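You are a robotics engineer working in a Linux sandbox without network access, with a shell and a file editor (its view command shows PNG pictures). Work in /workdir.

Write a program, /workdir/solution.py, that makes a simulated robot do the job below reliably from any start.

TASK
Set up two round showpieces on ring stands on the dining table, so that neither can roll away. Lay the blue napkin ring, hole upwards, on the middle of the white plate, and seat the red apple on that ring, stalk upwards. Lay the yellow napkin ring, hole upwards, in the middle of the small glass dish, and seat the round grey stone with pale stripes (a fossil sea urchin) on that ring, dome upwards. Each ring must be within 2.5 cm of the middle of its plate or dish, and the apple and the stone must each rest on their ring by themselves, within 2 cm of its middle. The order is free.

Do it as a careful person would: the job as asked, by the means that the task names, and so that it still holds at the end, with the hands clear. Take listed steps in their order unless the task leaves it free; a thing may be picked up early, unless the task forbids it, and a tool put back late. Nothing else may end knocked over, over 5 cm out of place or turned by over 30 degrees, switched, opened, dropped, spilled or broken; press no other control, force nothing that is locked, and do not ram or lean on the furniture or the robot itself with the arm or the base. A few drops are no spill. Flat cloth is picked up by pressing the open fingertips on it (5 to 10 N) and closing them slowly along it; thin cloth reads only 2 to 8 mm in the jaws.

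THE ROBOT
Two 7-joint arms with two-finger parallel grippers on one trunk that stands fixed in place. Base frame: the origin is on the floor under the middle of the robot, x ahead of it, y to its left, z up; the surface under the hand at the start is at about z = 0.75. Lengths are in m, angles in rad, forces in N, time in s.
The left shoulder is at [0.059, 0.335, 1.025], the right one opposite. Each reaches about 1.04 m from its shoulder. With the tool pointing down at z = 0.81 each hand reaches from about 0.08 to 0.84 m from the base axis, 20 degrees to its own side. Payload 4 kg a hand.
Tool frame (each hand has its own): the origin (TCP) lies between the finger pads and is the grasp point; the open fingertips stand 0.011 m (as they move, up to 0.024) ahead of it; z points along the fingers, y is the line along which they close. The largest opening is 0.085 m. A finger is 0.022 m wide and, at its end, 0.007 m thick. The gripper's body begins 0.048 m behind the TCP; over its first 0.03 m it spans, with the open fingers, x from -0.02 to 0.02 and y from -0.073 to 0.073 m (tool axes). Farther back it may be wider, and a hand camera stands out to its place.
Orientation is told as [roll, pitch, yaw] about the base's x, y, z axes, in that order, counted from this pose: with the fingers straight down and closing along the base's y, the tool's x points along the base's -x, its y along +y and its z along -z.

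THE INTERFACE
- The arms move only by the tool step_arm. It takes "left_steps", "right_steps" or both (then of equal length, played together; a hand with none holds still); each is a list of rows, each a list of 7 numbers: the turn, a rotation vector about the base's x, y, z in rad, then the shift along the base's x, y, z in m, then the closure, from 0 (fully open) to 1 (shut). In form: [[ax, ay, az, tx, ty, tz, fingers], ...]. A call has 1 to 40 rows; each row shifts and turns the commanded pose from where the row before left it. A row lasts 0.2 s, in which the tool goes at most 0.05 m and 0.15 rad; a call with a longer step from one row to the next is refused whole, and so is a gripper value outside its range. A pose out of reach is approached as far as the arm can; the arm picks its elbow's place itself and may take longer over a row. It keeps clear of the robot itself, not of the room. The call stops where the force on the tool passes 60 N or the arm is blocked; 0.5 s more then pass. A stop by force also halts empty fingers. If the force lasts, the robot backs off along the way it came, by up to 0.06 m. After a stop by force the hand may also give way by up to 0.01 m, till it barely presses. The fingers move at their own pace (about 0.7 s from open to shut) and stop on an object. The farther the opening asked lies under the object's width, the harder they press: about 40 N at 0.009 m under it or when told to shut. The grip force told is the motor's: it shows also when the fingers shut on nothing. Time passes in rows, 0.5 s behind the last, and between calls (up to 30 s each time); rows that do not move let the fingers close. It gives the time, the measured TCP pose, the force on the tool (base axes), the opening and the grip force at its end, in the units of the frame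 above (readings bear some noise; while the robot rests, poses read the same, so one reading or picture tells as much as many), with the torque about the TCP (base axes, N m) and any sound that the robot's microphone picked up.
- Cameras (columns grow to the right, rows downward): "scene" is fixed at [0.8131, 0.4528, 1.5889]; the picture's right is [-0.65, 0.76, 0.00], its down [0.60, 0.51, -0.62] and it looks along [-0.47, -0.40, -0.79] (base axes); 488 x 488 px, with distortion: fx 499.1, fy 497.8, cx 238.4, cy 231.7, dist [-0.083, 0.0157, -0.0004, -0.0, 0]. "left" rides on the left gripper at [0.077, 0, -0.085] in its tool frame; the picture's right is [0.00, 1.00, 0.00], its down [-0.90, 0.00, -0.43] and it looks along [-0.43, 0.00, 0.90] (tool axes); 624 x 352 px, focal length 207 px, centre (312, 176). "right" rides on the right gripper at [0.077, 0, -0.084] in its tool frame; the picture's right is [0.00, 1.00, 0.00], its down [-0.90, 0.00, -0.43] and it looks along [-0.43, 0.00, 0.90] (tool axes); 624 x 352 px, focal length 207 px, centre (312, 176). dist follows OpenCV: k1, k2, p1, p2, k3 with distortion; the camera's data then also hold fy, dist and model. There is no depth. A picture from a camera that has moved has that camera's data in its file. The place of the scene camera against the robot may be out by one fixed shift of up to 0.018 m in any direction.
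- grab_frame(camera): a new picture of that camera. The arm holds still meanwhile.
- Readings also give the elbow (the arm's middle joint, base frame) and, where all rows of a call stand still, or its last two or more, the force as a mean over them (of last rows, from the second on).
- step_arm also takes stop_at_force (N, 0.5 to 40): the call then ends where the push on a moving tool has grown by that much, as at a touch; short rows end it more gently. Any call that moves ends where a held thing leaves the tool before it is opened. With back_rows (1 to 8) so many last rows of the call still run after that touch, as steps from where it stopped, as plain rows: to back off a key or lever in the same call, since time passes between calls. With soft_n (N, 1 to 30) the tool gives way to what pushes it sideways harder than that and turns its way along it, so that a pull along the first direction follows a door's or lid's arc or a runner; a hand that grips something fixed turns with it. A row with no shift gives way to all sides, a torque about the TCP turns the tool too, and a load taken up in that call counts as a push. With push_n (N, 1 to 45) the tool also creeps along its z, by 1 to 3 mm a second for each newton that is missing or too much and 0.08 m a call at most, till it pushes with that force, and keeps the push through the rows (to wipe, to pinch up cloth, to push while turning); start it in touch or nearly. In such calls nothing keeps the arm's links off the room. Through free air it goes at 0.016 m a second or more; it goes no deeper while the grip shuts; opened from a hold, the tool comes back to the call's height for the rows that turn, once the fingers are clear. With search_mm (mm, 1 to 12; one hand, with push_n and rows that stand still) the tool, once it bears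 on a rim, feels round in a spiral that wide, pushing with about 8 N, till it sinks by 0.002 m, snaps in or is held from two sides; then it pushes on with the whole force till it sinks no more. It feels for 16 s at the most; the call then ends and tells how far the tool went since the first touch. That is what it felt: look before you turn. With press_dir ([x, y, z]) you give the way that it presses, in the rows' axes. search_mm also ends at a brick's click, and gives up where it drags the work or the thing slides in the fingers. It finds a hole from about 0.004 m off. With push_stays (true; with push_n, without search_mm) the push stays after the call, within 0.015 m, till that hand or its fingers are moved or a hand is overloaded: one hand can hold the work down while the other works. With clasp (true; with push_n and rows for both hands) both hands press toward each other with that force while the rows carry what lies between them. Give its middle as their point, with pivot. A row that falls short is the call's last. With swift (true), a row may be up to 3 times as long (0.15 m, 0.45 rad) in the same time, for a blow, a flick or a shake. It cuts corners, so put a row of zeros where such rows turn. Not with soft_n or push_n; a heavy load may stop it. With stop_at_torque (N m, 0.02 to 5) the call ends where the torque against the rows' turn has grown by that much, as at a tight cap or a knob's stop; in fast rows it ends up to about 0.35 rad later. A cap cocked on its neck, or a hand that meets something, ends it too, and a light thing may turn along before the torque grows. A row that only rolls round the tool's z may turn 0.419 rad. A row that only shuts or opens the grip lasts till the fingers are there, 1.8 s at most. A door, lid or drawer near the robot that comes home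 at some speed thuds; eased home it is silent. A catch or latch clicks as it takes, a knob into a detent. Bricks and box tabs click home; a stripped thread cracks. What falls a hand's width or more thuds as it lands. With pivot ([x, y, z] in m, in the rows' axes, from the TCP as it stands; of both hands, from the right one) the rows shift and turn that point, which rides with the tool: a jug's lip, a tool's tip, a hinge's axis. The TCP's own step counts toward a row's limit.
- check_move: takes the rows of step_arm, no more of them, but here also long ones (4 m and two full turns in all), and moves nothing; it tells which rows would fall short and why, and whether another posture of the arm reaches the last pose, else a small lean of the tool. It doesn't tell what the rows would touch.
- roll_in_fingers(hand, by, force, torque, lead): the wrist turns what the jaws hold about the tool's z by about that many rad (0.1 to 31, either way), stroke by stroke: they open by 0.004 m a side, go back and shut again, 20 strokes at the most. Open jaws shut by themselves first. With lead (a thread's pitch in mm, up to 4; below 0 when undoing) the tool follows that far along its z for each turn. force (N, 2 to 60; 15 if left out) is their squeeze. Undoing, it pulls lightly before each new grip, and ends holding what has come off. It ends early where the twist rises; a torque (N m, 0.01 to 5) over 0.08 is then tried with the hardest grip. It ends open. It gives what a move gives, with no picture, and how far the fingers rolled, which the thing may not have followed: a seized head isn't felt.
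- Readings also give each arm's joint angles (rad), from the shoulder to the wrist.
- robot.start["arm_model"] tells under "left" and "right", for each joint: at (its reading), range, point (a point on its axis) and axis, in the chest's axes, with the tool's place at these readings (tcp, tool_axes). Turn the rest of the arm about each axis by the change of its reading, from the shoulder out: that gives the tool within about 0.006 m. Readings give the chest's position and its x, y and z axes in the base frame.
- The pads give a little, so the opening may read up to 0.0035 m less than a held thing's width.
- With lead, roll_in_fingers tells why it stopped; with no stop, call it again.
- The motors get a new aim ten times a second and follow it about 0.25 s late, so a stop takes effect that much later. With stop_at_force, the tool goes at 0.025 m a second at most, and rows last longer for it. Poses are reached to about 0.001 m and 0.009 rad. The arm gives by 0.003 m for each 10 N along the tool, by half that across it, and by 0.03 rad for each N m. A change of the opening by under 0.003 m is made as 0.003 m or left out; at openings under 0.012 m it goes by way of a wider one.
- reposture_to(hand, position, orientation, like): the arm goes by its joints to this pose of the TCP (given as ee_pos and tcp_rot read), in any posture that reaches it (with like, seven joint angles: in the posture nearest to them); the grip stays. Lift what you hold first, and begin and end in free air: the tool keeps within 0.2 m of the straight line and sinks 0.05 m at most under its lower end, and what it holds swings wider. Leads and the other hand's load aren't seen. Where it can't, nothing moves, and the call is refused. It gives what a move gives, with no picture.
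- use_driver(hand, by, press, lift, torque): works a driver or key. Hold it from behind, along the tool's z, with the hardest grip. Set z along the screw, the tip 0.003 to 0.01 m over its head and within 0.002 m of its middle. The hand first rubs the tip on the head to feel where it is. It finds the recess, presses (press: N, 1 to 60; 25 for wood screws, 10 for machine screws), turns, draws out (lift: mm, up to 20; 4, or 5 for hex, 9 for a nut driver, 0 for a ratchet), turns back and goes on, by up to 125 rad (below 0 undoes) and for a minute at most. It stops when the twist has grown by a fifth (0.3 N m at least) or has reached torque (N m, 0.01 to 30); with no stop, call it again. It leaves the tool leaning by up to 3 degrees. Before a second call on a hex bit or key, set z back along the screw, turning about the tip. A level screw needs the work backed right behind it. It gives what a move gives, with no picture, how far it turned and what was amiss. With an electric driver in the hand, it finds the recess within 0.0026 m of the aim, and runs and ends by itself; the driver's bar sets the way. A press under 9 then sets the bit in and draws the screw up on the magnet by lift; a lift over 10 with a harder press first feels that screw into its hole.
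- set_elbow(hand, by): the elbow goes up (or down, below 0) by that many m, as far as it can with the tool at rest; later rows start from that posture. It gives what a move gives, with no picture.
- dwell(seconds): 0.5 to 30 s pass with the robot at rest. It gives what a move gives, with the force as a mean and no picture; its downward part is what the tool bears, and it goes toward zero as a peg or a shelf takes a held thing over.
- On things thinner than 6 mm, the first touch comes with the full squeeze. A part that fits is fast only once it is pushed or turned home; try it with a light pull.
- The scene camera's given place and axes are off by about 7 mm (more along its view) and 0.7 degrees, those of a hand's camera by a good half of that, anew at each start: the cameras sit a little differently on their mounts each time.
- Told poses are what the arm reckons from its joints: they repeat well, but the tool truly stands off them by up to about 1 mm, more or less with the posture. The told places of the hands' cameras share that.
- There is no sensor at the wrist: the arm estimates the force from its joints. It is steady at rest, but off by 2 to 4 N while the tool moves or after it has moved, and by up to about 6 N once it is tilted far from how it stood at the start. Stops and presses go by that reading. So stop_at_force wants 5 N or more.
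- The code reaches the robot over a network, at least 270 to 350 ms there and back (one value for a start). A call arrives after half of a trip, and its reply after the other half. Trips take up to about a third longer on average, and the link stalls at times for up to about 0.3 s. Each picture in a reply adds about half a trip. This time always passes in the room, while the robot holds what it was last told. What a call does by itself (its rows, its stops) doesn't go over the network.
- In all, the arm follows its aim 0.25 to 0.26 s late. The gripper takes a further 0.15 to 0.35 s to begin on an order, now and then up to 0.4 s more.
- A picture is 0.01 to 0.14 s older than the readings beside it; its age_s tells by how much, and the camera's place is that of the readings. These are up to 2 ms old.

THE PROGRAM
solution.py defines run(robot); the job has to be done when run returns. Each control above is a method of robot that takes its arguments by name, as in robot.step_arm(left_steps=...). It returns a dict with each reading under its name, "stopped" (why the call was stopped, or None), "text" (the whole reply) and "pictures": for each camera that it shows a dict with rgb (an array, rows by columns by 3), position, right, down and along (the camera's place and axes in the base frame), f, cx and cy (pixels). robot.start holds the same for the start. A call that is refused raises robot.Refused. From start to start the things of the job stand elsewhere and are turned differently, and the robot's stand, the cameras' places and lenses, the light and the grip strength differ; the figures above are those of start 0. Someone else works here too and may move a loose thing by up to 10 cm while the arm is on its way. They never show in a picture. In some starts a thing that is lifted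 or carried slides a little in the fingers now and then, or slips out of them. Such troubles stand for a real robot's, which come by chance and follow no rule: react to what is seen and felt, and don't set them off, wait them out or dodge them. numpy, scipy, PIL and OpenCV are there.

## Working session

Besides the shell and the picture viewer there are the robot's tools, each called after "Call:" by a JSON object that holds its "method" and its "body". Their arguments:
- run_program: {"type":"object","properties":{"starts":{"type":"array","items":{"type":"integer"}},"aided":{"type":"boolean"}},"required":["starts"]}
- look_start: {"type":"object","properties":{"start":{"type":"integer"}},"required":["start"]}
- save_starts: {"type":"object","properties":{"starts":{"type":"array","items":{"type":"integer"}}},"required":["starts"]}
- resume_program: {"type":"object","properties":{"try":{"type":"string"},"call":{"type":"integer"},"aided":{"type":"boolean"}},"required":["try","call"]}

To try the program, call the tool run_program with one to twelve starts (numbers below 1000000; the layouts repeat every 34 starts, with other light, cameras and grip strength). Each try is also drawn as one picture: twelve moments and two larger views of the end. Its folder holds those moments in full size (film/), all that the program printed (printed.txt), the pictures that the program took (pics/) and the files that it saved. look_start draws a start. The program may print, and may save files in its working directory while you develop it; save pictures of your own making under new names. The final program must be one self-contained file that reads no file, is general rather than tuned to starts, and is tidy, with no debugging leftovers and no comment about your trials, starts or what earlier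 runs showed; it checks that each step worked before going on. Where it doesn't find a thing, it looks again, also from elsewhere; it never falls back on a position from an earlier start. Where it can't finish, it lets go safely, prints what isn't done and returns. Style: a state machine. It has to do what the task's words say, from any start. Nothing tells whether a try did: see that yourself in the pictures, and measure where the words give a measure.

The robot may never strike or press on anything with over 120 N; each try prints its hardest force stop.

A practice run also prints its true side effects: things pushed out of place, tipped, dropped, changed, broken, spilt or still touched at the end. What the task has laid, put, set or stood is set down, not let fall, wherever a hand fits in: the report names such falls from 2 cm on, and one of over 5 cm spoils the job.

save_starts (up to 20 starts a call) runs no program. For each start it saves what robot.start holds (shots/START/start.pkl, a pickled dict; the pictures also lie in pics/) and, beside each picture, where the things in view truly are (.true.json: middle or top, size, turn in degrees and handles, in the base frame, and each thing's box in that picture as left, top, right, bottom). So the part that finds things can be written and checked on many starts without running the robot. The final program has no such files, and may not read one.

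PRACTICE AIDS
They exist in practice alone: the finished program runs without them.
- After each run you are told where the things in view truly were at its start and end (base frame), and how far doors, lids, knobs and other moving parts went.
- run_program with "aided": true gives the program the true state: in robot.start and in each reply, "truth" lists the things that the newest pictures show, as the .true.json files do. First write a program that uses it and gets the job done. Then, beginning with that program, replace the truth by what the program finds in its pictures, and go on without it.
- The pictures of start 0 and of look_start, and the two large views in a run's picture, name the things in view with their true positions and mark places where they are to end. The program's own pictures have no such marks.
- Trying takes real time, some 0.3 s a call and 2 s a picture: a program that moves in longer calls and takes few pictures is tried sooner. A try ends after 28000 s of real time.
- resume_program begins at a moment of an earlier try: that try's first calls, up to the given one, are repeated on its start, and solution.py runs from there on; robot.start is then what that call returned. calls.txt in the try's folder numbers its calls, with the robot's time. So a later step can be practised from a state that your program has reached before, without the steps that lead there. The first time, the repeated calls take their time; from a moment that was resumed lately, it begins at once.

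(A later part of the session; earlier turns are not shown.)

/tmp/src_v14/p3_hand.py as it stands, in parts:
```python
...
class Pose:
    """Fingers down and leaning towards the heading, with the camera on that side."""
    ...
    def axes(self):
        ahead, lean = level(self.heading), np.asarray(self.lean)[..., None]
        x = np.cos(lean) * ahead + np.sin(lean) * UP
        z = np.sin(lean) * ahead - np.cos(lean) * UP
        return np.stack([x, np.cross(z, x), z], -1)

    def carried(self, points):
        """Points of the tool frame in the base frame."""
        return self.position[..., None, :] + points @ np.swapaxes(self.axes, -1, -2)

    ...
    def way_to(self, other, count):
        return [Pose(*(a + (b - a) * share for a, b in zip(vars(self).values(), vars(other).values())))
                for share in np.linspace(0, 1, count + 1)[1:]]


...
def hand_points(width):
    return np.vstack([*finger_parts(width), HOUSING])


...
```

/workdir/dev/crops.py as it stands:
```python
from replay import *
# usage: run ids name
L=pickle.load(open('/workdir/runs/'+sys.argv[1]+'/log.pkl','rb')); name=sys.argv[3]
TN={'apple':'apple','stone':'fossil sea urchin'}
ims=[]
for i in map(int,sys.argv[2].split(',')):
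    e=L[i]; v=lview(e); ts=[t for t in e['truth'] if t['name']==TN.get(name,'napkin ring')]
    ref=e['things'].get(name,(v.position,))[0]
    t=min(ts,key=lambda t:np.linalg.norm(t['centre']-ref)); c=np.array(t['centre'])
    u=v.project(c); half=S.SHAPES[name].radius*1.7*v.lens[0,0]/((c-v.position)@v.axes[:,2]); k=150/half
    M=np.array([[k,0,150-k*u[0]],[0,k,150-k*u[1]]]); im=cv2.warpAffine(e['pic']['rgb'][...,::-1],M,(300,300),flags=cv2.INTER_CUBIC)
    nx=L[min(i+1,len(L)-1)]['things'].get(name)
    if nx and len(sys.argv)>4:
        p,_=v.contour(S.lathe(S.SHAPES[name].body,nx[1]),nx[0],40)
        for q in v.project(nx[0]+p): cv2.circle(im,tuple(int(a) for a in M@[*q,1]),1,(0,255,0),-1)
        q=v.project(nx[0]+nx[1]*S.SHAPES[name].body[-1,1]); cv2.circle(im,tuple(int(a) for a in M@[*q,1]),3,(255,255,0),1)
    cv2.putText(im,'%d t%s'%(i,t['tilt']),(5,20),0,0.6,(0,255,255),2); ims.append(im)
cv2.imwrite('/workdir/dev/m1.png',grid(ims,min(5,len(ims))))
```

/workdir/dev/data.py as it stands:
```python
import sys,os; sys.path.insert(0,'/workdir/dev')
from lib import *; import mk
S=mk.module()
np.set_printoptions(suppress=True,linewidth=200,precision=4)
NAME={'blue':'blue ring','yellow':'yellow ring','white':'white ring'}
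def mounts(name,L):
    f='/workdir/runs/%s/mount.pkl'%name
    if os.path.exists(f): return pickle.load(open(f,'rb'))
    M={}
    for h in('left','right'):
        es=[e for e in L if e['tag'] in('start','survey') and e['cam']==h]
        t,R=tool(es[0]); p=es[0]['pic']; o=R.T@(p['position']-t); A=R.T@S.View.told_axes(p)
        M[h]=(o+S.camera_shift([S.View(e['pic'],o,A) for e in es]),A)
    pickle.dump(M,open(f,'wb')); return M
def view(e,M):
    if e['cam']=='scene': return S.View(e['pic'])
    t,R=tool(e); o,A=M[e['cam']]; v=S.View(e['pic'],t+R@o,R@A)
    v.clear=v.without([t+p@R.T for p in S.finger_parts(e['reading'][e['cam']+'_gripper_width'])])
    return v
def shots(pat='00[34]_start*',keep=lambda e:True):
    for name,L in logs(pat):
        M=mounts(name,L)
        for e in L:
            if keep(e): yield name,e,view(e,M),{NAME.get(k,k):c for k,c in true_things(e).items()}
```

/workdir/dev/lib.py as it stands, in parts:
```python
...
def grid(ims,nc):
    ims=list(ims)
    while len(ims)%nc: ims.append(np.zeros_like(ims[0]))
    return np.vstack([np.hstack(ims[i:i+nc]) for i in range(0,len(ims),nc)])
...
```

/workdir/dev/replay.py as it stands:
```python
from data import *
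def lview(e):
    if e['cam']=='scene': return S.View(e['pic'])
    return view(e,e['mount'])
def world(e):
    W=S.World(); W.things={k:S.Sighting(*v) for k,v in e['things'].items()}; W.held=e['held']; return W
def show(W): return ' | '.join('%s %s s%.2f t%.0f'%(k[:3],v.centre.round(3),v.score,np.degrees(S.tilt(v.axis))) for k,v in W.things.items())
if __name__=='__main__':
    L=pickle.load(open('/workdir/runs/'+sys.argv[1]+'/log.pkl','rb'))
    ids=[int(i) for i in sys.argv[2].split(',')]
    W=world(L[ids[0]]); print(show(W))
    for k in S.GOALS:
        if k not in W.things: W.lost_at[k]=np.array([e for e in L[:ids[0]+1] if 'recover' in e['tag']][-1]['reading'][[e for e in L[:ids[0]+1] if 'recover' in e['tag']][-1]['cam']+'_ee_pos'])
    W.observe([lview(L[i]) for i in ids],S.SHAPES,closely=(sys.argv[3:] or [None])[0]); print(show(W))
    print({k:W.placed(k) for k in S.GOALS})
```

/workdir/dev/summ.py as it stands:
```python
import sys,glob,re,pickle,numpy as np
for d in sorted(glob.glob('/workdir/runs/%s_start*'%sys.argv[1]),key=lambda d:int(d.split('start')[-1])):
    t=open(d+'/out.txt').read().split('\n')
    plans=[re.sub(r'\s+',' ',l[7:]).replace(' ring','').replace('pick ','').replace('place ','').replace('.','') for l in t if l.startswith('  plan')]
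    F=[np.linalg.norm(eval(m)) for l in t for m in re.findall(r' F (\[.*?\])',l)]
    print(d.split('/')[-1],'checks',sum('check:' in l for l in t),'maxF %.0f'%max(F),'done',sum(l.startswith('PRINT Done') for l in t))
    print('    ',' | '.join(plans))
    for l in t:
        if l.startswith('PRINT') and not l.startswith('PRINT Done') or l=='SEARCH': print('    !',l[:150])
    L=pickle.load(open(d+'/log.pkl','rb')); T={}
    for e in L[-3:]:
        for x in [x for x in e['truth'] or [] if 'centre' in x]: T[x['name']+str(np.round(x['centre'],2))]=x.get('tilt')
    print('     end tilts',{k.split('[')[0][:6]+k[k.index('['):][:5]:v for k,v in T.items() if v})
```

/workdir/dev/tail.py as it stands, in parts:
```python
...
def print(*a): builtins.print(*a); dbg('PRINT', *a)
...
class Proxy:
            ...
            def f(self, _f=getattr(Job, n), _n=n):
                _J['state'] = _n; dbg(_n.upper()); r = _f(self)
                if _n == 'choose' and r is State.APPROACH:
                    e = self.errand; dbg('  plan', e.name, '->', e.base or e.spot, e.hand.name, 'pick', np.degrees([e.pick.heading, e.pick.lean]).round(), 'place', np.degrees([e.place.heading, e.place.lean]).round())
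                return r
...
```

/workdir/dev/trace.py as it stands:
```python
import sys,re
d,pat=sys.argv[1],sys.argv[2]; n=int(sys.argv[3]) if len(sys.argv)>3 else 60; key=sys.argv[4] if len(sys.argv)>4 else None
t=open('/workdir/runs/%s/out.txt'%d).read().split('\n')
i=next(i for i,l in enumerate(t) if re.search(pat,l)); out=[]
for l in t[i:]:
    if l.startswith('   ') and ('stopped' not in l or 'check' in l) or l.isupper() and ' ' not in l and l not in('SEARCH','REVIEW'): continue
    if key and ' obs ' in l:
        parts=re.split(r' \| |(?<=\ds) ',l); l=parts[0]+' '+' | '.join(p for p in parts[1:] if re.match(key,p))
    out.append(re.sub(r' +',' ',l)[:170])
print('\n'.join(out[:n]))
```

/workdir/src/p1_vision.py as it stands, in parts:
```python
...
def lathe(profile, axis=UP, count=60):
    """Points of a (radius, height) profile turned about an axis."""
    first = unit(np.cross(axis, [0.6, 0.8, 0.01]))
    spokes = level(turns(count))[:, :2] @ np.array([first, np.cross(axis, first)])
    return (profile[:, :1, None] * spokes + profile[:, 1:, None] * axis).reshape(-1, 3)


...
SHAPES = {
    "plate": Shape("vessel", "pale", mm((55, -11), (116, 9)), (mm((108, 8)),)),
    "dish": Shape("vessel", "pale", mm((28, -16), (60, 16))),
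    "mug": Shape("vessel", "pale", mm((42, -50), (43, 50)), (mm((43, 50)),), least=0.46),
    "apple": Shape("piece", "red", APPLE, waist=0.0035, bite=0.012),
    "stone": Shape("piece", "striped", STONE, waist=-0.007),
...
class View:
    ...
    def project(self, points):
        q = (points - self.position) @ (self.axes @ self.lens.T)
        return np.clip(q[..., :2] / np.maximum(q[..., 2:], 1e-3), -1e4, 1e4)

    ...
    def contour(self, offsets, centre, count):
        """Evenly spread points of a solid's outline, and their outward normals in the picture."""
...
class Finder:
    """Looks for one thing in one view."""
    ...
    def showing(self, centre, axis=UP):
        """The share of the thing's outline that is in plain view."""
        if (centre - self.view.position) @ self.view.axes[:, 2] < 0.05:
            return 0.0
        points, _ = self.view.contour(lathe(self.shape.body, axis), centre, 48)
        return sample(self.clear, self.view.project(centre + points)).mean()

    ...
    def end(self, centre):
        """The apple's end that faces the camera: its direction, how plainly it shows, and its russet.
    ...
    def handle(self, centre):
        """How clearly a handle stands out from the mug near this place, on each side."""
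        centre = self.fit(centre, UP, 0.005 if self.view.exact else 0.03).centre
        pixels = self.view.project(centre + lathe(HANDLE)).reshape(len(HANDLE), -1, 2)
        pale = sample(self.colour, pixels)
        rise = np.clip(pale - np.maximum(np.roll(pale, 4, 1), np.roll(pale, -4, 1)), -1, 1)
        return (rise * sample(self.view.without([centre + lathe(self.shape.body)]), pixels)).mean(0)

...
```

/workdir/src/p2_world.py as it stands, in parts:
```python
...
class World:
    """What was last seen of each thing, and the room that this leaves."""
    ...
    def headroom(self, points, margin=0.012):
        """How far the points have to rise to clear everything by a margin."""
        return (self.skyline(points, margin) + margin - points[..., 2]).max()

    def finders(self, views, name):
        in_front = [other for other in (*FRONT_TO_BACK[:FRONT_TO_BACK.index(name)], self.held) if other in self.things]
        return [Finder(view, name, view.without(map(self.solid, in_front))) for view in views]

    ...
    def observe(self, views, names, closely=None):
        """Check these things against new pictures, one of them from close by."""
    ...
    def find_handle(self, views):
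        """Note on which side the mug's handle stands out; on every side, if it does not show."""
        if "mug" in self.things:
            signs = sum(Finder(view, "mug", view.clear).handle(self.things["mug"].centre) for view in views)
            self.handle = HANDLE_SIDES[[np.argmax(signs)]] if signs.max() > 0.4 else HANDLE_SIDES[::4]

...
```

```bash
cd /workdir; python3 dev/trace.py 016_start34 '#84 obs' 10 'stone'; cd dev; python3 crops.py 016_start34 84,85,86,89,90 stone 1
```

```text
 #84 obs 0.9s stone:[0.67 0.03 0.764] s0.78 t0 e[0 0 0]/0
 #85 obs 5.1s stone:GONE
SEARCH
 #88 obs 1.2s stone:[ 0.588 -0.004 0.764] s0.74 t0 e[-3 -2 0]/0
 plan stone -> yellow ring left pick [-33. 20.] place [-28. 15.]
 #89 obs 0.8s stone:[ 0.591 -0.002 0.764] s0.80 t0 e[0 0 0]/0
 #90 obs 0.0s stone:[ 0.592 -0.003 0.764] s0.77 t0 e[ 1 -1 0]/0
 #91 obs 0.0s stone:[ 0.59 -0.002 0.764] s0.76 t0 e[-1 0 0]/0
 #92 in hand [-2.1 0.5 14.1] stone:[ 0.59 -0.002 0.764] s0.68 t0 e[-1 0 -1]/1
PRINT FORCED DROP stone [0.639 0.154 0.825]
```

View /workdir/dev/m1.png

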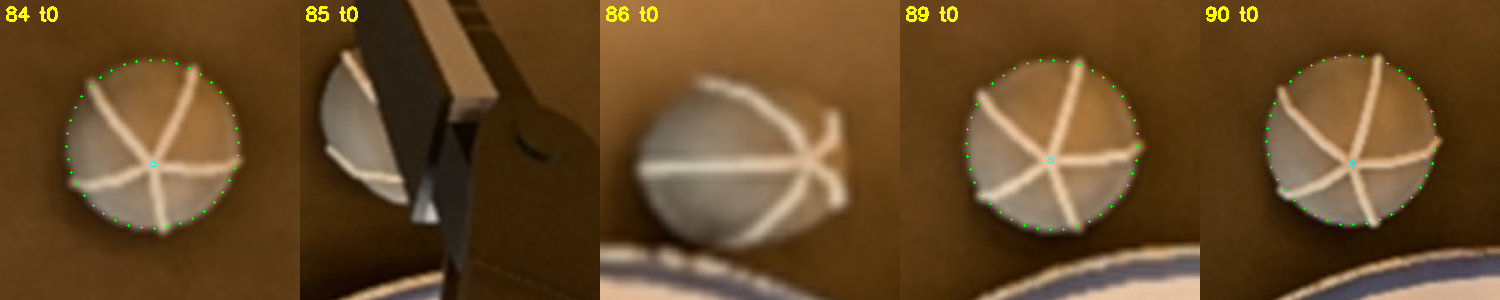

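Call:
{"method": "run_program", "body": {"starts": [39,40,41,42,43,52], "aided": true}}

```text
start 39: the program ran to its end; ended at 518 s after 308 calls; force stops 0; side effects: none; picture: runs/017_start39/film.png
truly, at the start (base frame, m): napkin ring middle [0.5, -0.3, 0.763], turned 90.0 degrees; table plate top [0.505, -0.01, 0.755], turned 90.0 degrees; apple middle [0.69, 0.13, 0.787], turned 90.0 degrees; napkin ring middle [0.572, 0.223, 0.763], turned 178.0 degrees; table dish top [0.69, 0.13, 0.754], turned 90.0 degrees; fossil sea urchin middle [0.72, -0.02, 0.763], turned 90.0 degrees; chequered mug middle [0.606, -0.177, 0.8], turned -70.0 degrees; dinner plate middle [0.505, -0.01, 0.761], turned 90.0 degrees; glass dish middle [0.69, 0.13, 0.766], turned 90.0 degrees; napkin ring middle [0.65, -0.35, 0.763], turned 90.0 degrees
truly, at the end (base frame, m): napkin ring middle [0.504, -0.011, 0.768], turned -32.0 degrees; table plate top [0.505, -0.01, 0.755], turned 90.0 degrees; apple middle [0.503, -0.01, 0.814], turned 73.0 degrees; napkin ring middle [0.692, 0.129, 0.767], turned -175.0 degrees; table dish top [0.69, 0.13, 0.754], turned 90.0 degrees; fossil sea urchin middle [0.693, 0.131, 0.793], turned 100.0 degrees; chequered mug middle [0.606, -0.177, 0.8], turned -70.0 degrees; napkin ring middle [0.65, -0.35, 0.763], turned 90.0 degrees; glass dish middle [0.69, 0.13, 0.766], turned 90.0 degrees; dinner plate middle [0.505, -0.01, 0.761], turned 90.0 degrees
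CARRY: nothing is left between the fingers
CARRY: nothing is left between the fingers
CARRY: nothing is left between the fingers
CARRY: nothing is left between the fingers
Done: the blue ring stands on the plate.
Done: the apple stands on the blue ring.
Done: the yellow ring stands on the dish.
Done: the stone stands on the yellow ring.

start 40: the program ran to its end; ended at 1155 s after 684 calls; force stops 0; side effects: none; picture: runs/017_start40/film.png
truly, at the start (base frame, m): napkin ring middle [0.45, -0.3, 0.763], turned 90.0 degrees; table plate top [0.455, -0.01, 0.755], turned 90.0 degrees; apple middle [0.64, 0.13, 0.787], turned 90.0 degrees; napkin ring middle [0.354, 0.249, 0.763], turned -94.0 degrees; table dish top [0.64, 0.13, 0.754], turned 90.0 degrees; fossil sea urchin middle [0.67, -0.02, 0.763], turned 90.0 degrees; chequered mug middle [0.556, -0.177, 0.8], turned -70.0 degrees; napkin ring middle [0.6, -0.35, 0.763], turned 90.0 degrees; dinner plate middle [0.455, -0.01, 0.761], turned 90.0 degrees; glass dish middle [0.64, 0.13, 0.766], turned 90.0 degrees
truly, at the end (base frame, m): napkin ring middle [0.458, -0.01, 0.768], turned 71.0 degrees; table plate top [0.455, -0.01, 0.755], turned 90.0 degrees; apple middle [0.457, -0.008, 0.814], turned -8.0 degrees; napkin ring middle [0.639, 0.132, 0.767], turned -177.0 degrees; table dish top [0.64, 0.132, 0.754], turned 90.0 degrees; fossil sea urchin middle [0.64, 0.133, 0.793], turned 9.0 degrees; chequered mug middle [0.565, -0.188, 0.8], turned -53.0 degrees; napkin ring middle [0.6, -0.35, 0.763], turned 90.0 degrees; glass dish middle [0.64, 0.132, 0.766], turned 90.0 degrees; dinner plate middle [0.455, -0.01, 0.761], turned 90.0 degrees
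CARRY: nothing is left between the fingers
CARRY: nothing is left between the fingers
CARRY: nothing is left between the fingers
CARRY: nothing is left between the fingers
CARRY: nothing is left between the fingers
CARRY: nothing is left between the fingers
CARRY: nothing is left between the fingers
CARRY: nothing is left between the fingers
CARRY: nothing is left between the fingers
Done: the blue ring stands on the plate.
Done: the apple stands on the blue ring.
Done: the yellow ring stands on the dish.
Done: the stone stands on the yellow ring.

start 41: the program ran to its end; ended at 756 s after 455 calls; force stops 0; side effects: table mug was pushed out of place; table plate was pushed out of place; picture: runs/017_start41/film.png
truly, at the start (base frame, m): napkin ring middle [0.45, -0.3, 0.763], turned 90.0 degrees; table plate top [0.455, -0.01, 0.755], turned 90.0 degrees; apple middle [0.64, 0.13, 0.787], turned 90.0 degrees; napkin ring middle [0.543, 0.265, 0.763], turned -76.0 degrees; table dish top [0.64, 0.13, 0.754], turned 90.0 degrees; fossil sea urchin middle [0.67, -0.02, 0.763], turned 90.0 degrees; chequered mug middle [0.556, -0.177, 0.8], turned -70.0 degrees; dinner plate middle [0.455, -0.01, 0.761], turned 90.0 degrees; napkin ring middle [0.6, -0.35, 0.763], turned 90.0 degrees; glass dish middle [0.64, 0.13, 0.766], turned 90.0 degrees
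truly, at the end (base frame, m): napkin ring middle [0.455, -0.153, 0.768], turned -89.0 degrees; table plate top [0.456, -0.155, 0.755], turned 93.0 degrees; apple middle [0.455, -0.15, 0.814], turned 153.0 degrees; napkin ring middle [0.641, 0.13, 0.767], turned 139.0 degrees; table dish top [0.64, 0.13, 0.754], turned 90.0 degrees; fossil sea urchin middle [0.641, 0.129, 0.793], turned 52.0 degrees; chequered mug middle [0.599, -0.252, 0.8], turned -19.0 degrees; napkin ring middle [0.6, -0.35, 0.763], turned 90.0 degrees; dinner plate middle [0.456, -0.155, 0.761], turned 93.0 degrees; glass dish middle [0.64, 0.13, 0.766], turned 90.0 degrees
CARRY: nothing is left between the fingers
CARRY: nothing is left between the fingers
CARRY: nothing is left between the fingers
CARRY: the plate is not ready for the blue ring
CARRY: nothing is left between the fingers
CARRY: nothing is left between the fingers
CARRY: nothing is left between the fingers
CARRY: nothing is left between the fingers
Done: the blue ring stands on the plate.
Done: the apple stands on the blue ring.
Done: the yellow ring stands on the dish.
Done: the stone stands on the yellow ring.

start 42: the program ran to its end; ended at 323 s after 208 calls; force stops 0; side effects: none; picture: runs/017_start42/film.png
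truly, at the start (base frame, m): napkin ring middle [0.45, -0.3, 0.763], turned 90.0 degrees; table plate top [0.455, -0.01, 0.755], turned 90.0 degrees; apple middle [0.64, 0.13, 0.787], turned 90.0 degrees; napkin ring middle [0.515, 0.247, 0.763], turned -146.0 degrees; table dish top [0.64, 0.13, 0.754], turned 90.0 degrees; fossil sea urchin middle [0.67, -0.02, 0.763], turned 90.0 degrees; chequered mug middle [0.556, -0.177, 0.8], turned -70.0 degrees; napkin ring middle [0.6, -0.35, 0.763], turned 90.0 degrees; dinner plate middle [0.455, -0.01, 0.761], turned 90.0 degrees; glass dish middle [0.64, 0.13, 0.766], turned 90.0 degrees
truly, at the end (base frame, m): napkin ring middle [0.456, -0.011, 0.768], turned 62.0 degrees; table plate top [0.455, -0.01, 0.755], turned 90.0 degrees; apple middle [0.456, -0.011, 0.814], turned 105.0 degrees; napkin ring middle [0.653, 0.134, 0.767], turned -154.0 degrees; table dish top [0.652, 0.135, 0.754], turned 89.0 degrees; fossil sea urchin middle [0.652, 0.136, 0.793], turned 36.0 degrees; chequered mug middle [0.556, -0.177, 0.8], turned -70.0 degrees; napkin ring middle [0.6, -0.35, 0.763], turned 90.0 degrees; glass dish middle [0.652, 0.135, 0.766], turned 89.0 degrees; dinner plate middle [0.455, -0.01, 0.761], turned 90.0 degrees
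CARRY: nothing is left between the fingers
CARRY: nothing is left between the fingers
CARRY: nothing is left between the fingers
Done: the blue ring stands on the plate.
Done: the apple stands on the blue ring.
Done: the yellow ring stands on the dish.
Done: the stone stands on the yellow ring.

start 43: the program ran to its end; ended at 479 s after 326 calls; force stops 0; side effects: none; picture: runs/017_start43/film.png
truly, at the start (base frame, m): napkin ring middle [0.45, -0.25, 0.763], turned 90.0 degrees; table plate top [0.455, 0.04, 0.755], turned 90.0 degrees; apple middle [0.64, 0.18, 0.787], turned 90.0 degrees; napkin ring middle [0.396, 0.346, 0.763], turned -76.0 degrees; table dish top [0.64, 0.18, 0.754], turned 90.0 degrees; fossil sea urchin middle [0.67, 0.03, 0.763], turned 90.0 degrees; chequered mug middle [0.556, -0.127, 0.8], turned -70.0 degrees; glass dish middle [0.64, 0.18, 0.766], turned 90.0 degrees; dinner plate middle [0.455, 0.04, 0.761], turned 90.0 degrees; napkin ring middle [0.6, -0.3, 0.763], turned 90.0 degrees
truly, at the end (base frame, m): napkin ring middle [0.455, 0.039, 0.768], turned 98.0 degrees; table plate top [0.455, 0.04, 0.755], turned 90.0 degrees; apple middle [0.452, 0.04, 0.814], turned 115.0 degrees; napkin ring middle [0.638, 0.189, 0.767], turned -177.0 degrees; table dish top [0.64, 0.182, 0.754], turned 91.0 degrees; fossil sea urchin middle [0.638, 0.188, 0.793], turned -122.0 degrees; napkin ring middle [0.6, -0.3, 0.763], turned 90.0 degrees; chequered mug middle [0.556, -0.127, 0.8], turned -70.0 degrees; glass dish middle [0.64, 0.182, 0.766], turned 91.0 degrees; dinner plate middle [0.455, 0.04, 0.761], turned 90.0 degrees
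CARRY: nothing is left between the fingers
CARRY: nothing is left between the fingers
CARRY: nothing is left between the fingers
CARRY: nothing is left between the fingers
CARRY: nothing is left between the fingers
CARRY: nothing is left between the fingers
Done: the blue ring stands on the plate.
Done: the apple stands on the blue ring.
Done: the yellow ring stands on the dish.
Done: the stone stands on the yellow ring.

start 52: the program ran to its end; ended at 600 s after 371 calls; force stops 0; side effects: none; picture: runs/017_start52/film.png
truly, at the start (base frame, m): napkin ring middle [0.45, -0.3, 0.763], turned 90.0 degrees; table plate top [0.455, -0.01, 0.755], turned 90.0 degrees; apple middle [0.64, 0.13, 0.787], turned 90.0 degrees; napkin ring middle [0.399, 0.248, 0.763], turned 123.0 degrees; table dish top [0.64, 0.13, 0.754], turned 90.0 degrees; fossil sea urchin middle [0.67, -0.02, 0.763], turned 90.0 degrees; chequered mug middle [0.556, -0.177, 0.8], turned -70.0 degrees; napkin ring middle [0.6, -0.35, 0.763], turned 90.0 degrees; glass dish middle [0.64, 0.13, 0.766], turned 90.0 degrees; dinner plate middle [0.455, -0.01, 0.761], turned 90.0 degrees
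truly, at the end (base frame, m): napkin ring middle [0.456, -0.01, 0.768], turned 71.0 degrees; table plate top [0.455, -0.01, 0.755], turned 90.0 degrees; apple middle [0.456, -0.01, 0.814], turned 63.0 degrees; napkin ring middle [0.64, 0.135, 0.767], turned -144.0 degrees; table dish top [0.639, 0.136, 0.754], turned 92.0 degrees; fossil sea urchin middle [0.642, 0.134, 0.793], turned -80.0 degrees; chequered mug middle [0.556, -0.177, 0.8], turned -70.0 degrees; napkin ring middle [0.6, -0.35, 0.763], turned 90.0 degrees; glass dish middle [0.639, 0.136, 0.766], turned 92.0 degrees; dinner plate middle [0.455, -0.01, 0.761], turned 90.0 degrees
CARRY: nothing is left between the fingers
CARRY: nothing is left between the fingers
CARRY: nothing is left between the fingers
CARRY: nothing is left between the fingers
CARRY: nothing is left between the fingers
CARRY: nothing is left between the fingers
CARRY: nothing is left between the fingers
Done: the blue ring stands on the plate.
Done: the apple stands on the blue ring.
Done: the yellow ring stands on the dish.
Done: the stone stands on the yellow ring.
```

```bash
cd /workdir; python3 dev/summ.py 017 | grep -v "nothing is left\|reposture\|FORCED\|SEARCH" | sed 's/\] \[[-0-9 ]*\]/]/g; s/  */ /g; s/ -> /:/g; s/right/R/g; s/left/L/g' | cut -c1-700
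```

```text
017_start39 checks 0 maxF 4 done 4
 blue:plate R [ 5 10] | blue:plate R [ 1 10] | blue:plate R [68 -5] | blue:[ 05 -026 075] R [ 68 -10] | blue:plate R [34 10] | apple:blue L [-30 0] | blue:[ 05 -026 075] R [60 10] | apple:[ 058 -05 075] R [26 55] | blue:plate R [34 10] | apple:blue R [-17 10] | apple:[ 05 -026 075] R [68 10] | blue:plate R [99 15] | apple:blue R [10 10] | yellow:dish L [-12 0] | yellow:dish L [-30 -5] | stone:yellow L [-28 15]
 ! PRINT #20 inspected n5 1.8s blue:[ 0.488 -0.071 0.775] s0.70 t17 e[-1 0 2]/16 [0.1 0.28 0.95]
 ! PRINT #46 inspected n5 0.4s apple:[0.504 0.016 0.793] s0.80 t90 e[3 1 3]/99 [-0.92 -0.38 -0. ]
 end tilts {}
017_start40 checks 3 maxF 6 done 4
 blue:plate R [ 5 10] | blue:[ 046 -026 075] R [91 -5] | blue:plate R [34 10] | apple:blue L [-31 5] | apple:blue L [-58 10] | apple:[046 022 075] L [26 25] | apple:blue L [-4 10] | apple:[046 022 075] L [-61 10] | apple:[05 022 075] L [-73 55] | blue:plate L [-80 15] | apple:blue L [21 10] | yellow:dish L [-16 0] | yellow:dish L [-42 0] | stone:yellow L [-30 15] | stone:yellow L [-34 15] | stone:yellow L [-72 15] | stone:[054 022 075] L [ 99 -35] | yellow:dish L [-78 -5] | yellow:[062 026 075] L [90 20] | stone:[06165 02628 0763 ] L [-7 55] | stone:[054 022 075] L [101 -35] | yellow:dish L [16 0] | stone:yellow L [-1 15] | stone:[054 022 075] L [-43 -35] | stone:yellow L [22 15] | stone:yel
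 ! PRINT #16 inspected n4 1.5s blue:[ 0.454 -0.094 0.781] s0.73 t18 e[ 0 -1 2]/13 [-0.01 0.3 0.95]
 ! PRINT #40 inspected n5 0.1s apple:[0.509 0.031 0.797] s0.80 t24 e[4 1 3]/20 [-0.35 -0.22 0.91]
 ! PRINT #56 inspected n4 0.4s apple:[0.45 0.043 0.794] s0.71 t90 e[ 3 -1 1]/81 [-0.2 0.98 0. ]
 ! PRINT #105 inspected n5 6.3s stone:[0.644 0.11 0.777] s0.61 t93 e[3 1 3]/95 [-0.01 1. -0.05]
 ! PRINT #113 inspected n5 6.0s stone:[0.644 0.11 0.777] s0.61 t93 e[3 1 3]/95 [-0.07 1. -0.06]
 ! PRINT #124 inspected n5 7.6s stone:[0.641 0.134 0.769] s0.55 t175 e[3 0 2]/173 [-0.07 0.05 -1. ]
 ! PRINT #135 inspected n5 7.9s stone:[0.618 0.267 0.787] s0.77 t131 e[2 2 2]/130 [-0.11 0.75 -0.66]
 ! PRINT #171 inspected n5 7.2s stone:GONE None
 ! PRINT #178 inspected n4 7.7s stone:[0.509 0.283 0.769] s0.74 t106 e[3 1 1]/108 [ 0.73 -0.63 -0.27]
 ! PRINT #199 inspected n5 9.5s stone:[0.617 0.153 0.777] s0.55 t90 e[3 1 2]/92 [-0.8 0.6 0. ]
 ! PRINT #223 inspected n5 9.8s stone:[0.542 0.228 0.773] s0.71 t64 e[2 1 1]/63 [-0.68 0.59 0.44]
 end tilts {}
017_start41 checks 4 maxF 7 done 4
 blue:plate R [ 5 10] | blue:plate R [84 -5] | apple:blue L [-43 0] | apple:[ 042 -022 075] R [ 51 -15] | blue:plate R [ 51 -10] | apple:blue R [17 10] | blue:[ 042 -022 075] R [91 0] | apple:[ 07 -014 075] L [-101 -35] | blue:plate R [30 10] | apple:[ 042 -026 075] R [-68 55] | blue:plate L [-40 10] | blue:plate L [-41 10] | blue:plate R [87 5] | apple:blue R [42 10] | apple:[ 054 -054 075] R [-41 20] | apple:blue R [-24 10] | yellow:dish L [-8 0] | yellow:dish L [-2 0] | yellow:dish L [-72 0] | yellow:dish L [108 0] | stone:yellow L [-30 15] | stone:yellow L [-60 15] | stone:yellow L [-8 15]
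 ! PRINT #29 inspected n5 0.1s apple:[0.474 0.004 0.798] s0.74 t36 e[ 0 -1 2]/35 [0.35 0.48 0.81]
 ! PRINT #52 inspected n5 0.5s apple:[ 0.469 -0.02 0.791] s0.66 t90 e[-2 -2 1]/101 [-0.2 -0.98 0. ]
 ! PRINT #75 inspected n4 0.4s apple:[ 0.702 -0.149 0.787] s0.73 t90 e[-1 0 5]/176 [-0.38 0.92 0. ]
 ! PRINT CARRY: the plate is not ready for the blue ring
 ! PRINT #105 inspected n2 0.2s apple:[ 0.392 -0.295 0.784] s0.75 t90 e[ 3 -1 -1]/97 [-0.83 0.56 0. ]
 end tilts {}
017_start42 checks 0 maxF 5 done 4
 blue:plate R [ 5 10] | blue:plate R [82 -5] | apple:blue L [-55 5] | yellow:dish L [-10 0] | yellow:dish L [-38 0] | stone:yellow L [-30 15] | yellow:[07 002 075] R [75 20] | stone:[07 026 075] L [-58 20] | yellow:dish L [-38 5] | stone:yellow L [-7 15]
 ! PRINT #48 inspected n5 5.2s stone:[0.623 0.109 0.778] s0.61 t63 e[-1 1 2]/64 [0.58 0.68 0.45]
 end tilts {}
017_start43 checks 1 maxF 4 done 4
 blue:plate R [13 10] | blue:plate R [54 10] | apple:blue L [-51 5] | apple:[046 026 075] L [-8 10] | blue:plate L [9 0] | apple:blue L [-11 10] | blue:[046 022 075] L [-76 0] | apple:[054 03 075] L [-95 -35] | blue:plate L [-16 10] | apple:blue L [20 10] | yellow:dish L [2 0] | yellow:dish L [10 0] | yellow:dish L [-15 10] | stone:yellow L [-27 15] | stone:yellow L [-68 15] | stone:[054 03 075] L [-65 10] | stone:yellow L [ 5 15]
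 ! PRINT #46 inspected n4 0.4s apple:[0.437 0.068 0.792] s0.77 t90 e[-1 2 2]/95 [-0. -1. 0.]
 ! PRINT #101 inspected n5 6.2s stone:[0.653 0.154 0.774] s0.60 t100 e[-1 0 1]/101 [ 0.36 -0.92 -0.17]
 end tilts {'napkin[0.64': 180}
017_start52 checks 2 maxF 4 done 4
 blue:plate R [ 5 10] | blue:[ 042 -03 075] R [ 84 -35] | blue:plate R [-18 10] | apple:blue L [-43 5] | apple:[05 022 075] L [-2 10] | blue:plate R [39 10] | apple:blue L [-14 10] | apple:[05 022 075] L [-75 10] | blue:plate L [-80 15] | apple:blue L [10 10] | yellow:dish L [-14 0] | yellow:dish L [-42 0] | stone:yellow L [-30 15] | stone:yellow L [-4 15] | stone:yellow L [-63 15] | stone:[054 022 075] L [-60 0] | stone:[054 022 075] L [-38 -30] | stone:yellow L [23 15]
 ! PRINT #16 inspected n4 1.6s blue:[ 0.456 -0.048 0.777] s0.71 t90 e[0 0 1]/90 [-0.09 -1. 0. ]
 ! PRINT #103 inspected n4 4.7s stone:[0.678 0.064 0.769] s0.61 t98 e[ 1 -1 1]/109 [-0.03 -0.99 -0.14]
 ! PRINT #114 inspected n5 5.7s stone:[0.539 0.217 0.774] s0.75 t60 e[1 0 2]/63 [ 0.73 -0.46 0.5 ]
 end tilts {}
```

```bash
cd /workdir/dev; cat > moved.py <<'EOF'
import sys,pickle,numpy as np
L=pickle.load(open('/workdir/runs/%s/log.pkl'%sys.argv[1],'rb')); last={}
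for i,e in enumerate(L):
    for t in e['truth'] or []:
        if t['name'] in('dinner plate','glass dish','chequered mug'):
            c=np.array(t['centre']); n=t['name']
            if n in last and np.linalg.norm(c-last[n][1])>0.003: print(n,'#%d->'%last[n][0],e['tag'],last[n][1].round(3),c.round(3))
            last[n]=(i,c)
EOF
for s in 40 41 42; do python3 moved.py 017_start$s; done
```

```text
chequered mug #19-> 20 carry blue [ 0.556 -0.177  0.8  ] [ 0.565 -0.188  0.8  ]
chequered mug #107-> 107 approach stone [ 0.565 -0.188  0.8  ] [1.065 0.008 0.802]
chequered mug #107-> 108 approach yellow [1.065 0.008 0.802] [ 0.565 -0.188  0.8  ]
chequered mug #161-> 161 search  [ 0.565 -0.188  0.8  ] [1.065 0.008 0.802]
chequered mug #161-> 162 search  [1.065 0.008 0.802] [ 0.565 -0.188  0.8  ]
chequered mug #162-> 162 search  [ 0.565 -0.188  0.8  ] [1.065 0.008 0.802]
chequered mug #162-> 163 search  [1.065 0.008 0.802] [ 0.565 -0.188  0.8  ]
chequered mug #163-> 163 search  [ 0.565 -0.188  0.8  ] [1.065 0.008 0.802]
chequered mug #163-> 164 search  [1.065 0.008 0.802] [ 0.565 -0.188  0.8  ]
chequered mug #164-> 164 search  [ 0.565 -0.188  0.8  ] [1.065 0.008 0.802]
chequered mug #164-> 165 search  [1.065 0.008 0.802] [ 0.565 -0.188  0.8  ]
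chequered mug #168-> 168 inspect  [ 0.565 -0.188  0.8  ] [1.065 0.008 0.802]
chequered mug #168-> 169 inspect  [1.065 0.008 0.802] [ 0.565 -0.188  0.8  ]
chequered mug #62-> 62 carry apple [ 0.556 -0.177  0.8  ] [1.065 0.008 0.802]
chequered mug #62-> 63 set_down apple [1.065 0.008 0.802] [ 0.556 -0.177  0.8  ]
chequered mug #64-> 64 release apple [ 0.556 -0.177  0.8  ] [1.065 0.008 0.802]
chequered mug #64-> 65 approach blue [1.065 0.008 0.802] [ 0.556 -0.177  0.8  ]
chequered mug #72-> 72 inspect  [ 0.556 -0.177  0.8  ] [1.065 0.008 0.802]
chequered mug #72-> 73 inspect  [1.065 0.008 0.802] [ 0.556 -0.177  0.8  ]
chequered mug #76-> 76 approach apple [ 0.556 -0.177  0.8  ] [1.065 0.008 0.802]
chequered mug #76-> 77 approach apple [1.065 0.008 0.802] [ 0.556 -0.177  0.8  ]
chequered mug #77-> 77 approach apple [ 0.556 -0.177  0.8  ] [1.065 0.008 0.802]
chequered mug #77-> 78 grasp apple [1.065 0.008 0.802] [ 0.556 -0.177  0.8  ]
chequered mug #78-> 78 grasp apple [ 0.556 -0.177  0.8  ] [1.065 0.008 0.802]
chequered mug #78-> 79 carry apple [1.065 0.008 0.802] [ 0.556 -0.177  0.8  ]
dinner plate #86-> 88 carry blue [ 0.456 -0.01   0.761] [ 0.459 -0.15   0.761]
chequered mug #87-> 88 carry blue [ 0.556 -0.177  0.8  ] [ 0.598 -0.252  0.8  ]
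dinner plate #89-> 90 release blue [ 0.459 -0.15   0.761] [ 0.457 -0.155  0.761]
glass dish #56-> 57 grasp stone [0.64  0.13  0.766] [0.651 0.134 0.766]
```

```bash
cd /workdir/runs; sed -n '/#86 obs/,/#90 obs/p' 017_start41/out.txt | cut -c1-250; grep -B6 '#86 obs' 017_start41/out.txt | cut -c1-200;  echo; sed -n '/#16 inspected/,/#20 obs/p' 017_start40/out.txt | cut -c1-200
```

```text
PRINT  #16 inspected n4 1.5s blue:[ 0.454 -0.094  0.781] s0.73 t18 e[ 0 -1  2]/13 [-0.01  0.3   0.95]
CHOOSE
  plan blue ring -> [ 0.46 -0.26  0.75] right pick [91. -5.] place [10. 10.]
APPROACH
    58.5 r n10 [ 0.4545 -0.0922  0.8962] err [0.3 0.4 1.2] F [-0.4, -2.3, -1.1] w 0.0633 0.0 
  #17 obs 0.1s stone:[ 0.673 -0.02   0.764] s0.72 t0 e[3 0 0]/0 | blue:[ 0.455 -0.093  0.781] s0.74 t18 e[1 0 2]/13
    60.6 r n4 [ 0.4545 -0.0924  0.8333] err [-0.3 -0.4 -0.4] F [-0.4, -0.5, 1.3] w 0.0633 0.1 
  #18 obs 0.0s blue:[ 0.454 -0.093  0.781] s0.71 t18 e[0 0 2]/13
    63.4 r n8 [ 0.4553 -0.0916  0.7961] err [ 1.1 -0.1 -0.1] F [-0.3, 0.7, 1.6] w 0.0633 0.1 
GRASP
    64.8 r n1 [ 0.4554 -0.0916  0.7965] err [0.1 0.  0.4] F [-0.3, 0.6, 1.9] w 0.0444 32.6 
  #19 in hand [ 0.3 -1.3 15.7] blue:[ 0.454 -0.093  0.781] s0.00 t18 e[-1  0  2]/13
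CARRY
    66.4 r n2 [ 0.455  -0.0915  0.8181] err [-0.4  0.1  0.9] F [-1.2, 0.6, -2.0] w 0.0444 33.3 
    69.8 r n13 [ 0.4574 -0.2615  0.8161] err [ 0.1  0.3 -1.1] F [-0.4, 1.3, -0.7] w 0.0444 32.2 
  #20 in hand [ 0.3 -1.3 15.7] blue:[ 0.46  -0.26   0.801] s0.00 t2 e[-2  1  2]/2
  #20 obs 0.3s 
```

```bash
cd /workdir/runs; grep -n "#8[3-9]\|#90" 017_start41/out.txt | head -3; awk '/#83 /{f=1} /#90 /{f=0} f' 017_start41/out.txt | cut -c1-250
```

```text
301:  #83 obs 0.3s blue:[ 0.455 -0.008  0.763] s0.84 t0 e[ 0  2 -5]/0
303:  #84 obs 0.0s blue:[ 0.454 -0.009  0.763] s0.82 t0 e[-1  1 -5]/0
305:  #85 obs 0.0s blue:[ 0.453 -0.008  0.763] s0.76 t0 e[-2  2 -5]/0
  #83 obs 0.3s blue:[ 0.455 -0.008  0.763] s0.84 t0 e[ 0  2 -5]/0
   402.6 l n5 [ 0.4526 -0.0073  0.8111] err [-0.5 -0.7  0.2] F [1.4, -0.2, 1.0] w 0.0631 0.1 
  #84 obs 0.0s blue:[ 0.454 -0.009  0.763] s0.82 t0 e[-1  1 -5]/0
   405.5 l n7 [ 0.4522 -0.0067  0.7781] err [ 0.5  0.8 -0.1] F [1.1, -0.9, 0.3] w 0.0631 0.1 
  #85 obs 0.0s blue:[ 0.453 -0.008  0.763] s0.76 t0 e[-2  2 -5]/0
GRASP
   407.6 l n1 [ 0.452  -0.0069  0.7785] err [-0.2 -0.2  0.4] F [0.4, -1.0, 0.5] w 0.0451 38.8 
  #86 in hand [-0.5 -0.4 15.6] blue:[ 0.454 -0.008  0.763] s0.76 t0 e[-2  2 -5]/0
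CARRY
   409.7 l n3 [ 0.4521 -0.0068  0.8121] err [ 0.1  0.1 -0.4] F [1.2, -0.2, -1.6] w 0.0451 38.4 
   417.8 l n36 [0.4015 0.7023 0.8119] err [-1.3 -0.6 -0.6] F [0.2, -1.5, -0.1] w 0.0451 38.8 
  #87 in hand [ 0.5 -0.7 15.8] blue:[0.403 0.705 0.796] s0.71 t0 e[-2 -1 -5]/0
  #87 obs 0.4s plate:GONE
PRINT CARRY: the plate is not ready for the blue ring
RECOVER
CARRY
   420.0 l n2 [0.402  0.7024 0.7937] err [0.5 0.1 0.2] F [0.3, -0.1, 0.9] w 0.0451 38.5 
   428.3 l n36 [ 0.4485 -0.0067  0.7936] err [-2.  -0.3  0.1] F [0.0, 2.8, -1.0] w 0.0427 32.2 
  #88 in hand [ 0.5 -0.7 15.8] blue:[ 0.451 -0.008  0.778] s0.00 t0 e[-5  5 -4]/3
  #88 obs 0.4s 
SET_DOWN
   430.3 l n1 [ 0.4501 -0.0067  0.7889] err [-0.4 -0.3  0.4] F [0.4, 0.8, 1.4] w 0.0427 31.9 
   434.3 l n27 [ 0.4507 -0.0068  0.7752] err [ 0.2 -0.4 12.7] F [0.0, -0.1, 1.5] w 0.0427 31.8 stopped in row 16 (left hand): the force on the tool changed by as much as was asked; the commanded pose now l
  #89 in hand [ 0.5 -0.7 15.8] blue:[ 0.454 -0.008  0.76 ] s0.00 t0 e[-4  5 -4]/2
  #89 obs 0.4s 
RELEASE
   436.9 l n1 [ 0.4505 -0.0065  0.775 ] err [-0.2  0.3 -0.2] F [-1.0, 2.1, -0.3] w 0.0636 0.1 
   438.2 l n2 [ 0.4505 -0.0064  0.7956] err [0.  0.1 0.6] F [1.2, -1.8, -2.4] w 0.0636 0.0 
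   440.2 l n5 [ 0.4503 -0.0067  0.8952] err [-0.2 -0.3  0.2] F [0.8, -1.5, -1.3] w 0.0636 0.1 
```

```bash
cd /workdir; python3 dev/trace.py 017_start41 '#75 inspected' 14 'plate'; cd dev; cat > t_show.py <<'EOF'
from replay import *
L=pickle.load(open('/workdir/runs/%s/log.pkl'%sys.argv[1],'rb')); ims=[]
for i in map(int,sys.argv[2].split(',')):
    e=L[i]; v=lview(e); im=v.smooth[...,::-1].astype(np.uint8).copy()
    for k,t in L[min(i+1,len(L)-1)]['things'].items():
        if (t[0]-v.position)@v.axes[:,2]>0.03:
            p,_=v.contour(S.lathe(S.SHAPES[k].body,t[1]),t[0],40)
            for q in v.project(t[0]+p): cv2.circle(im,(int(q[0]),int(q[1])),1,(0,255,0),-1)
    cv2.putText(im,e['tag'],(3,16),0,0.6,(0,255,255),2); ims.append(cv2.resize(im,(624,352)))
cv2.imwrite('m1.png',grid(ims,2))
EOF
python3 t_show.py 017_start41 79,80,81,82
```

```text
PRINT #75 inspected n4 0.4s apple:[ 0.702 -0.149 0.787] s0.73 t90 e[-1 0 5]/176 [-0.38 0.92 0. ]
 plan apple -> [ 0.42 -0.26 0.75] right pick [-68. 55.] place [-36. -35.]
 #76 obs 0.3s 
 #77 obs 0.0s 
 #78 in hand [1.3 0.3 6.6] apple:[ 0.702 -0.147 0.787] s0.00 t90 e[-2 2 5]/176
 #79 in hand [1.3 0.3 6.6] apple:[ 0.42 -0.259 0.903] s0.00 t1 e[ 3 -3 3]/86
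 #79 obs 0.4s 
 378.3 r n26 [ 0.4226 -0.2618 0.7957] err [ 0.3 -0.4 22.9] F [1.2, 0.6, 0.8] w 0.0732 38.8 stopped in row 6 (right hand): the force on the tool changed by as much as was 
 380.0 r n23 [ 0.4226 -0.262 0.7957] err [ 0.3 -0.6 22.9] F [1.0, -0.4, 1.6] w 0.0732 38.7 stopped in row 4 (right hand): the force on the tool changed by as much as was 
 381.6 r n23 [ 0.4232 -0.2622 0.7956] err [ 0.9 -0.8 22.8] F [1.2, -0.4, 1.5] w 0.0732 38.7 stopped in row 4 (right hand): the force on the tool changed by as much as was
 #80 in hand [1.3 0.3 6.6] apple:[ 0.421 -0.261 0.789] s0.00 t1 e[ 3 -3 2]/85
 #80 obs 1.7s 
 #81 obs 0.5s plate:[0.404 0.705 0.761] s0.61 t0 e[-51 715 0]/0
 plan blue ring -> plate left pick [-40. 10.] place [47. 10.]
```

View /workdir/dev/m1.png

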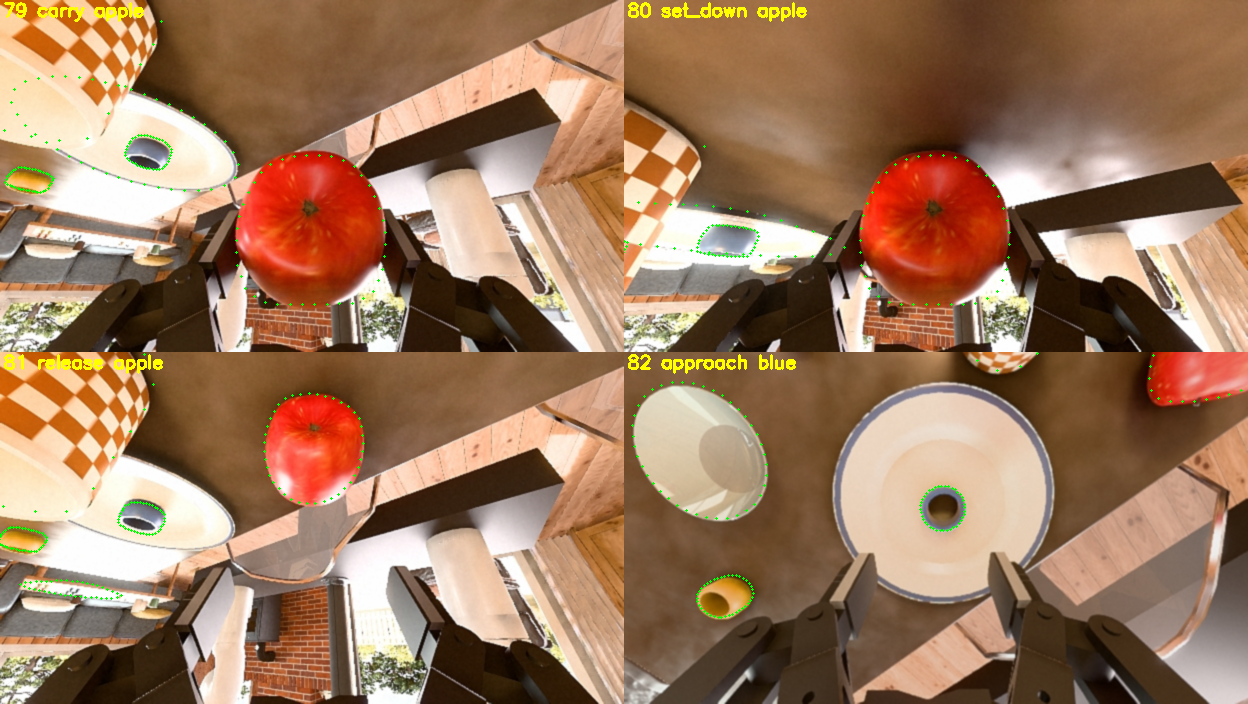

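```bash
cd /workdir/dev; cat t_h2.py; cat > t_x.py <<'EOF'
from replay import *
L=pickle.load(open('/workdir/runs/017_start40/log.pkl','rb'))
ids=[i for i,e in enumerate(L) if 'survey' in e['tag']][-3:]; vs=[lview(L[i]) for i in ids]; W=S.World(); W.observe(vs,S.SHAPES); W.find_handle(vs); print(show(W)); print(W.handle)
print([ (t['name'],t.get('handles'),t.get('turn')) for t in L[ids[0]]['truth'] if 'mug' in t['name']])
signs=[S.Finder(v,'mug',v.clear).handle(W.things['mug'].centre) for v in vs]; print([(int(np.argmax(s)),round(float(s.max()),2)) for s in signs],np.argmax(sum(signs)),sum(signs).max())
a=S.Pose(np.array([0.455,-0.0915,0.817]),np.radians(91),np.radians(-5)); b=S.Pose(np.array([0.457,-0.2615,0.817]),np.radians(10),np.radians(10))
pts=np.array([p.carried(S.hand_points(0.0444)) for p in a.way_to(b,30)]); print(W.headroom(pts))
L=pickle.load(open('/workdir/runs/017_start41/log.pkl','rb')); W=world(L[72]); vs=[lview(L[i]) for i in range(72,76)]; F=W.finders(vs,'apple'); k=W.things['apple']; print(k,[f.showing(k.centre) for f in F]); print([f.end(k.centre) for f in F])
EOF
python3 t_x.py; python3 t_show.py 017_start40 6,20; cp m1.png m2.png; python3 crops.py 017_start41 72,73,74,75 apple; python3 -c "
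import cv2,numpy as np; a=cv2.imread('m2.png'); b=cv2.imread('m1.png'); c=np.zeros((300,a.shape[1],3),np.uint8); c[:,:1200]=b; cv2.imwrite('m1.png',np.vstack([a,c]))"
```

```text
from replay import *
for name,L in logs('0[01][3481]_*'):
    if 'mount' in L[5]: V=[lview(L[i]) for i in (5,6,7)]
    else: M=mounts(name,L); V=[view(e,M) for e in L if e['tag']=='survey']
    W=S.World(); W.observe(V,S.SHAPES); W.find_handle(V)
    t=[t for e in L[:8] for t in e['truth'] if 'mug' in t['name']][0]; a=np.radians(t['yaw']); c=np.array(t['centre'])-0.0195*np.array([np.cos(a),np.sin(a),0])
    m=W.things.get('mug')
    sg=sum(S.Finder(v,'mug',v.clear).handle(m.centre) for v in V); b=np.argmax(sg)
    print(name,len(W.things),'%.2f'%m.score,(1000*(m.centre-c)).round(),np.degrees(np.arctan2(W.handle[:,1],W.handle[:,0])).round(),'%.2f'%sg.max(),'%.2f'%np.roll(sg,-b)[5:-4].max())
pla [ 0.461 -0.007  0.761] s0.85 t0 | dis [0.643 0.132 0.766] s0.85 t0 | mug [ 0.553 -0.159  0.8  ] s0.60 t0 | app [0.645 0.131 0.786] s0.88 t0 | sto [ 0.672 -0.021  0.764] s0.75 t0 | blu [ 0.448 -0.299  0.763] s0.87 t0 | yel [0.359 0.25  0.763] s0.85 t0 | whi [ 0.599 -0.351  0.763] s0.86 t0
[[ 0.0183 -0.0592  0.    ]]
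[('chequered mug', [[0.575, -0.229, 0.807]], None)]
[(55, 0.21), (24, 0.81), (24, 0.83)] 24 1.6392772
-0.005558596081092215
Sighting(centre=array([ 0.7031, -0.1496,  0.787 ]), axis=array([-0.9808, -0.1951,  0.    ]), score=np.float64(0.7603084489752955), distance=np.float64(0.21365754091371325), checked=False) [np.float32(1.0), np.float32(1.0), np.float32(1.0), np.float32(1.0)]
[(array([ 0.0112, -0.0989,  0.995 ]), np.float64(0.0), np.float32(-0.07947781)), (array([ 0.0661, -0.2251,  0.9721]), np.float64(0.0), np.float32(-0.06926099)), (array([-0.047 , -0.0487,  0.9977]), np.float64(0.0), np.float32(-0.05921946)), (array([-0.1555, -0.0378,  0.9871]), np.float64(0.0), np.float32(-0.046548508))]
```

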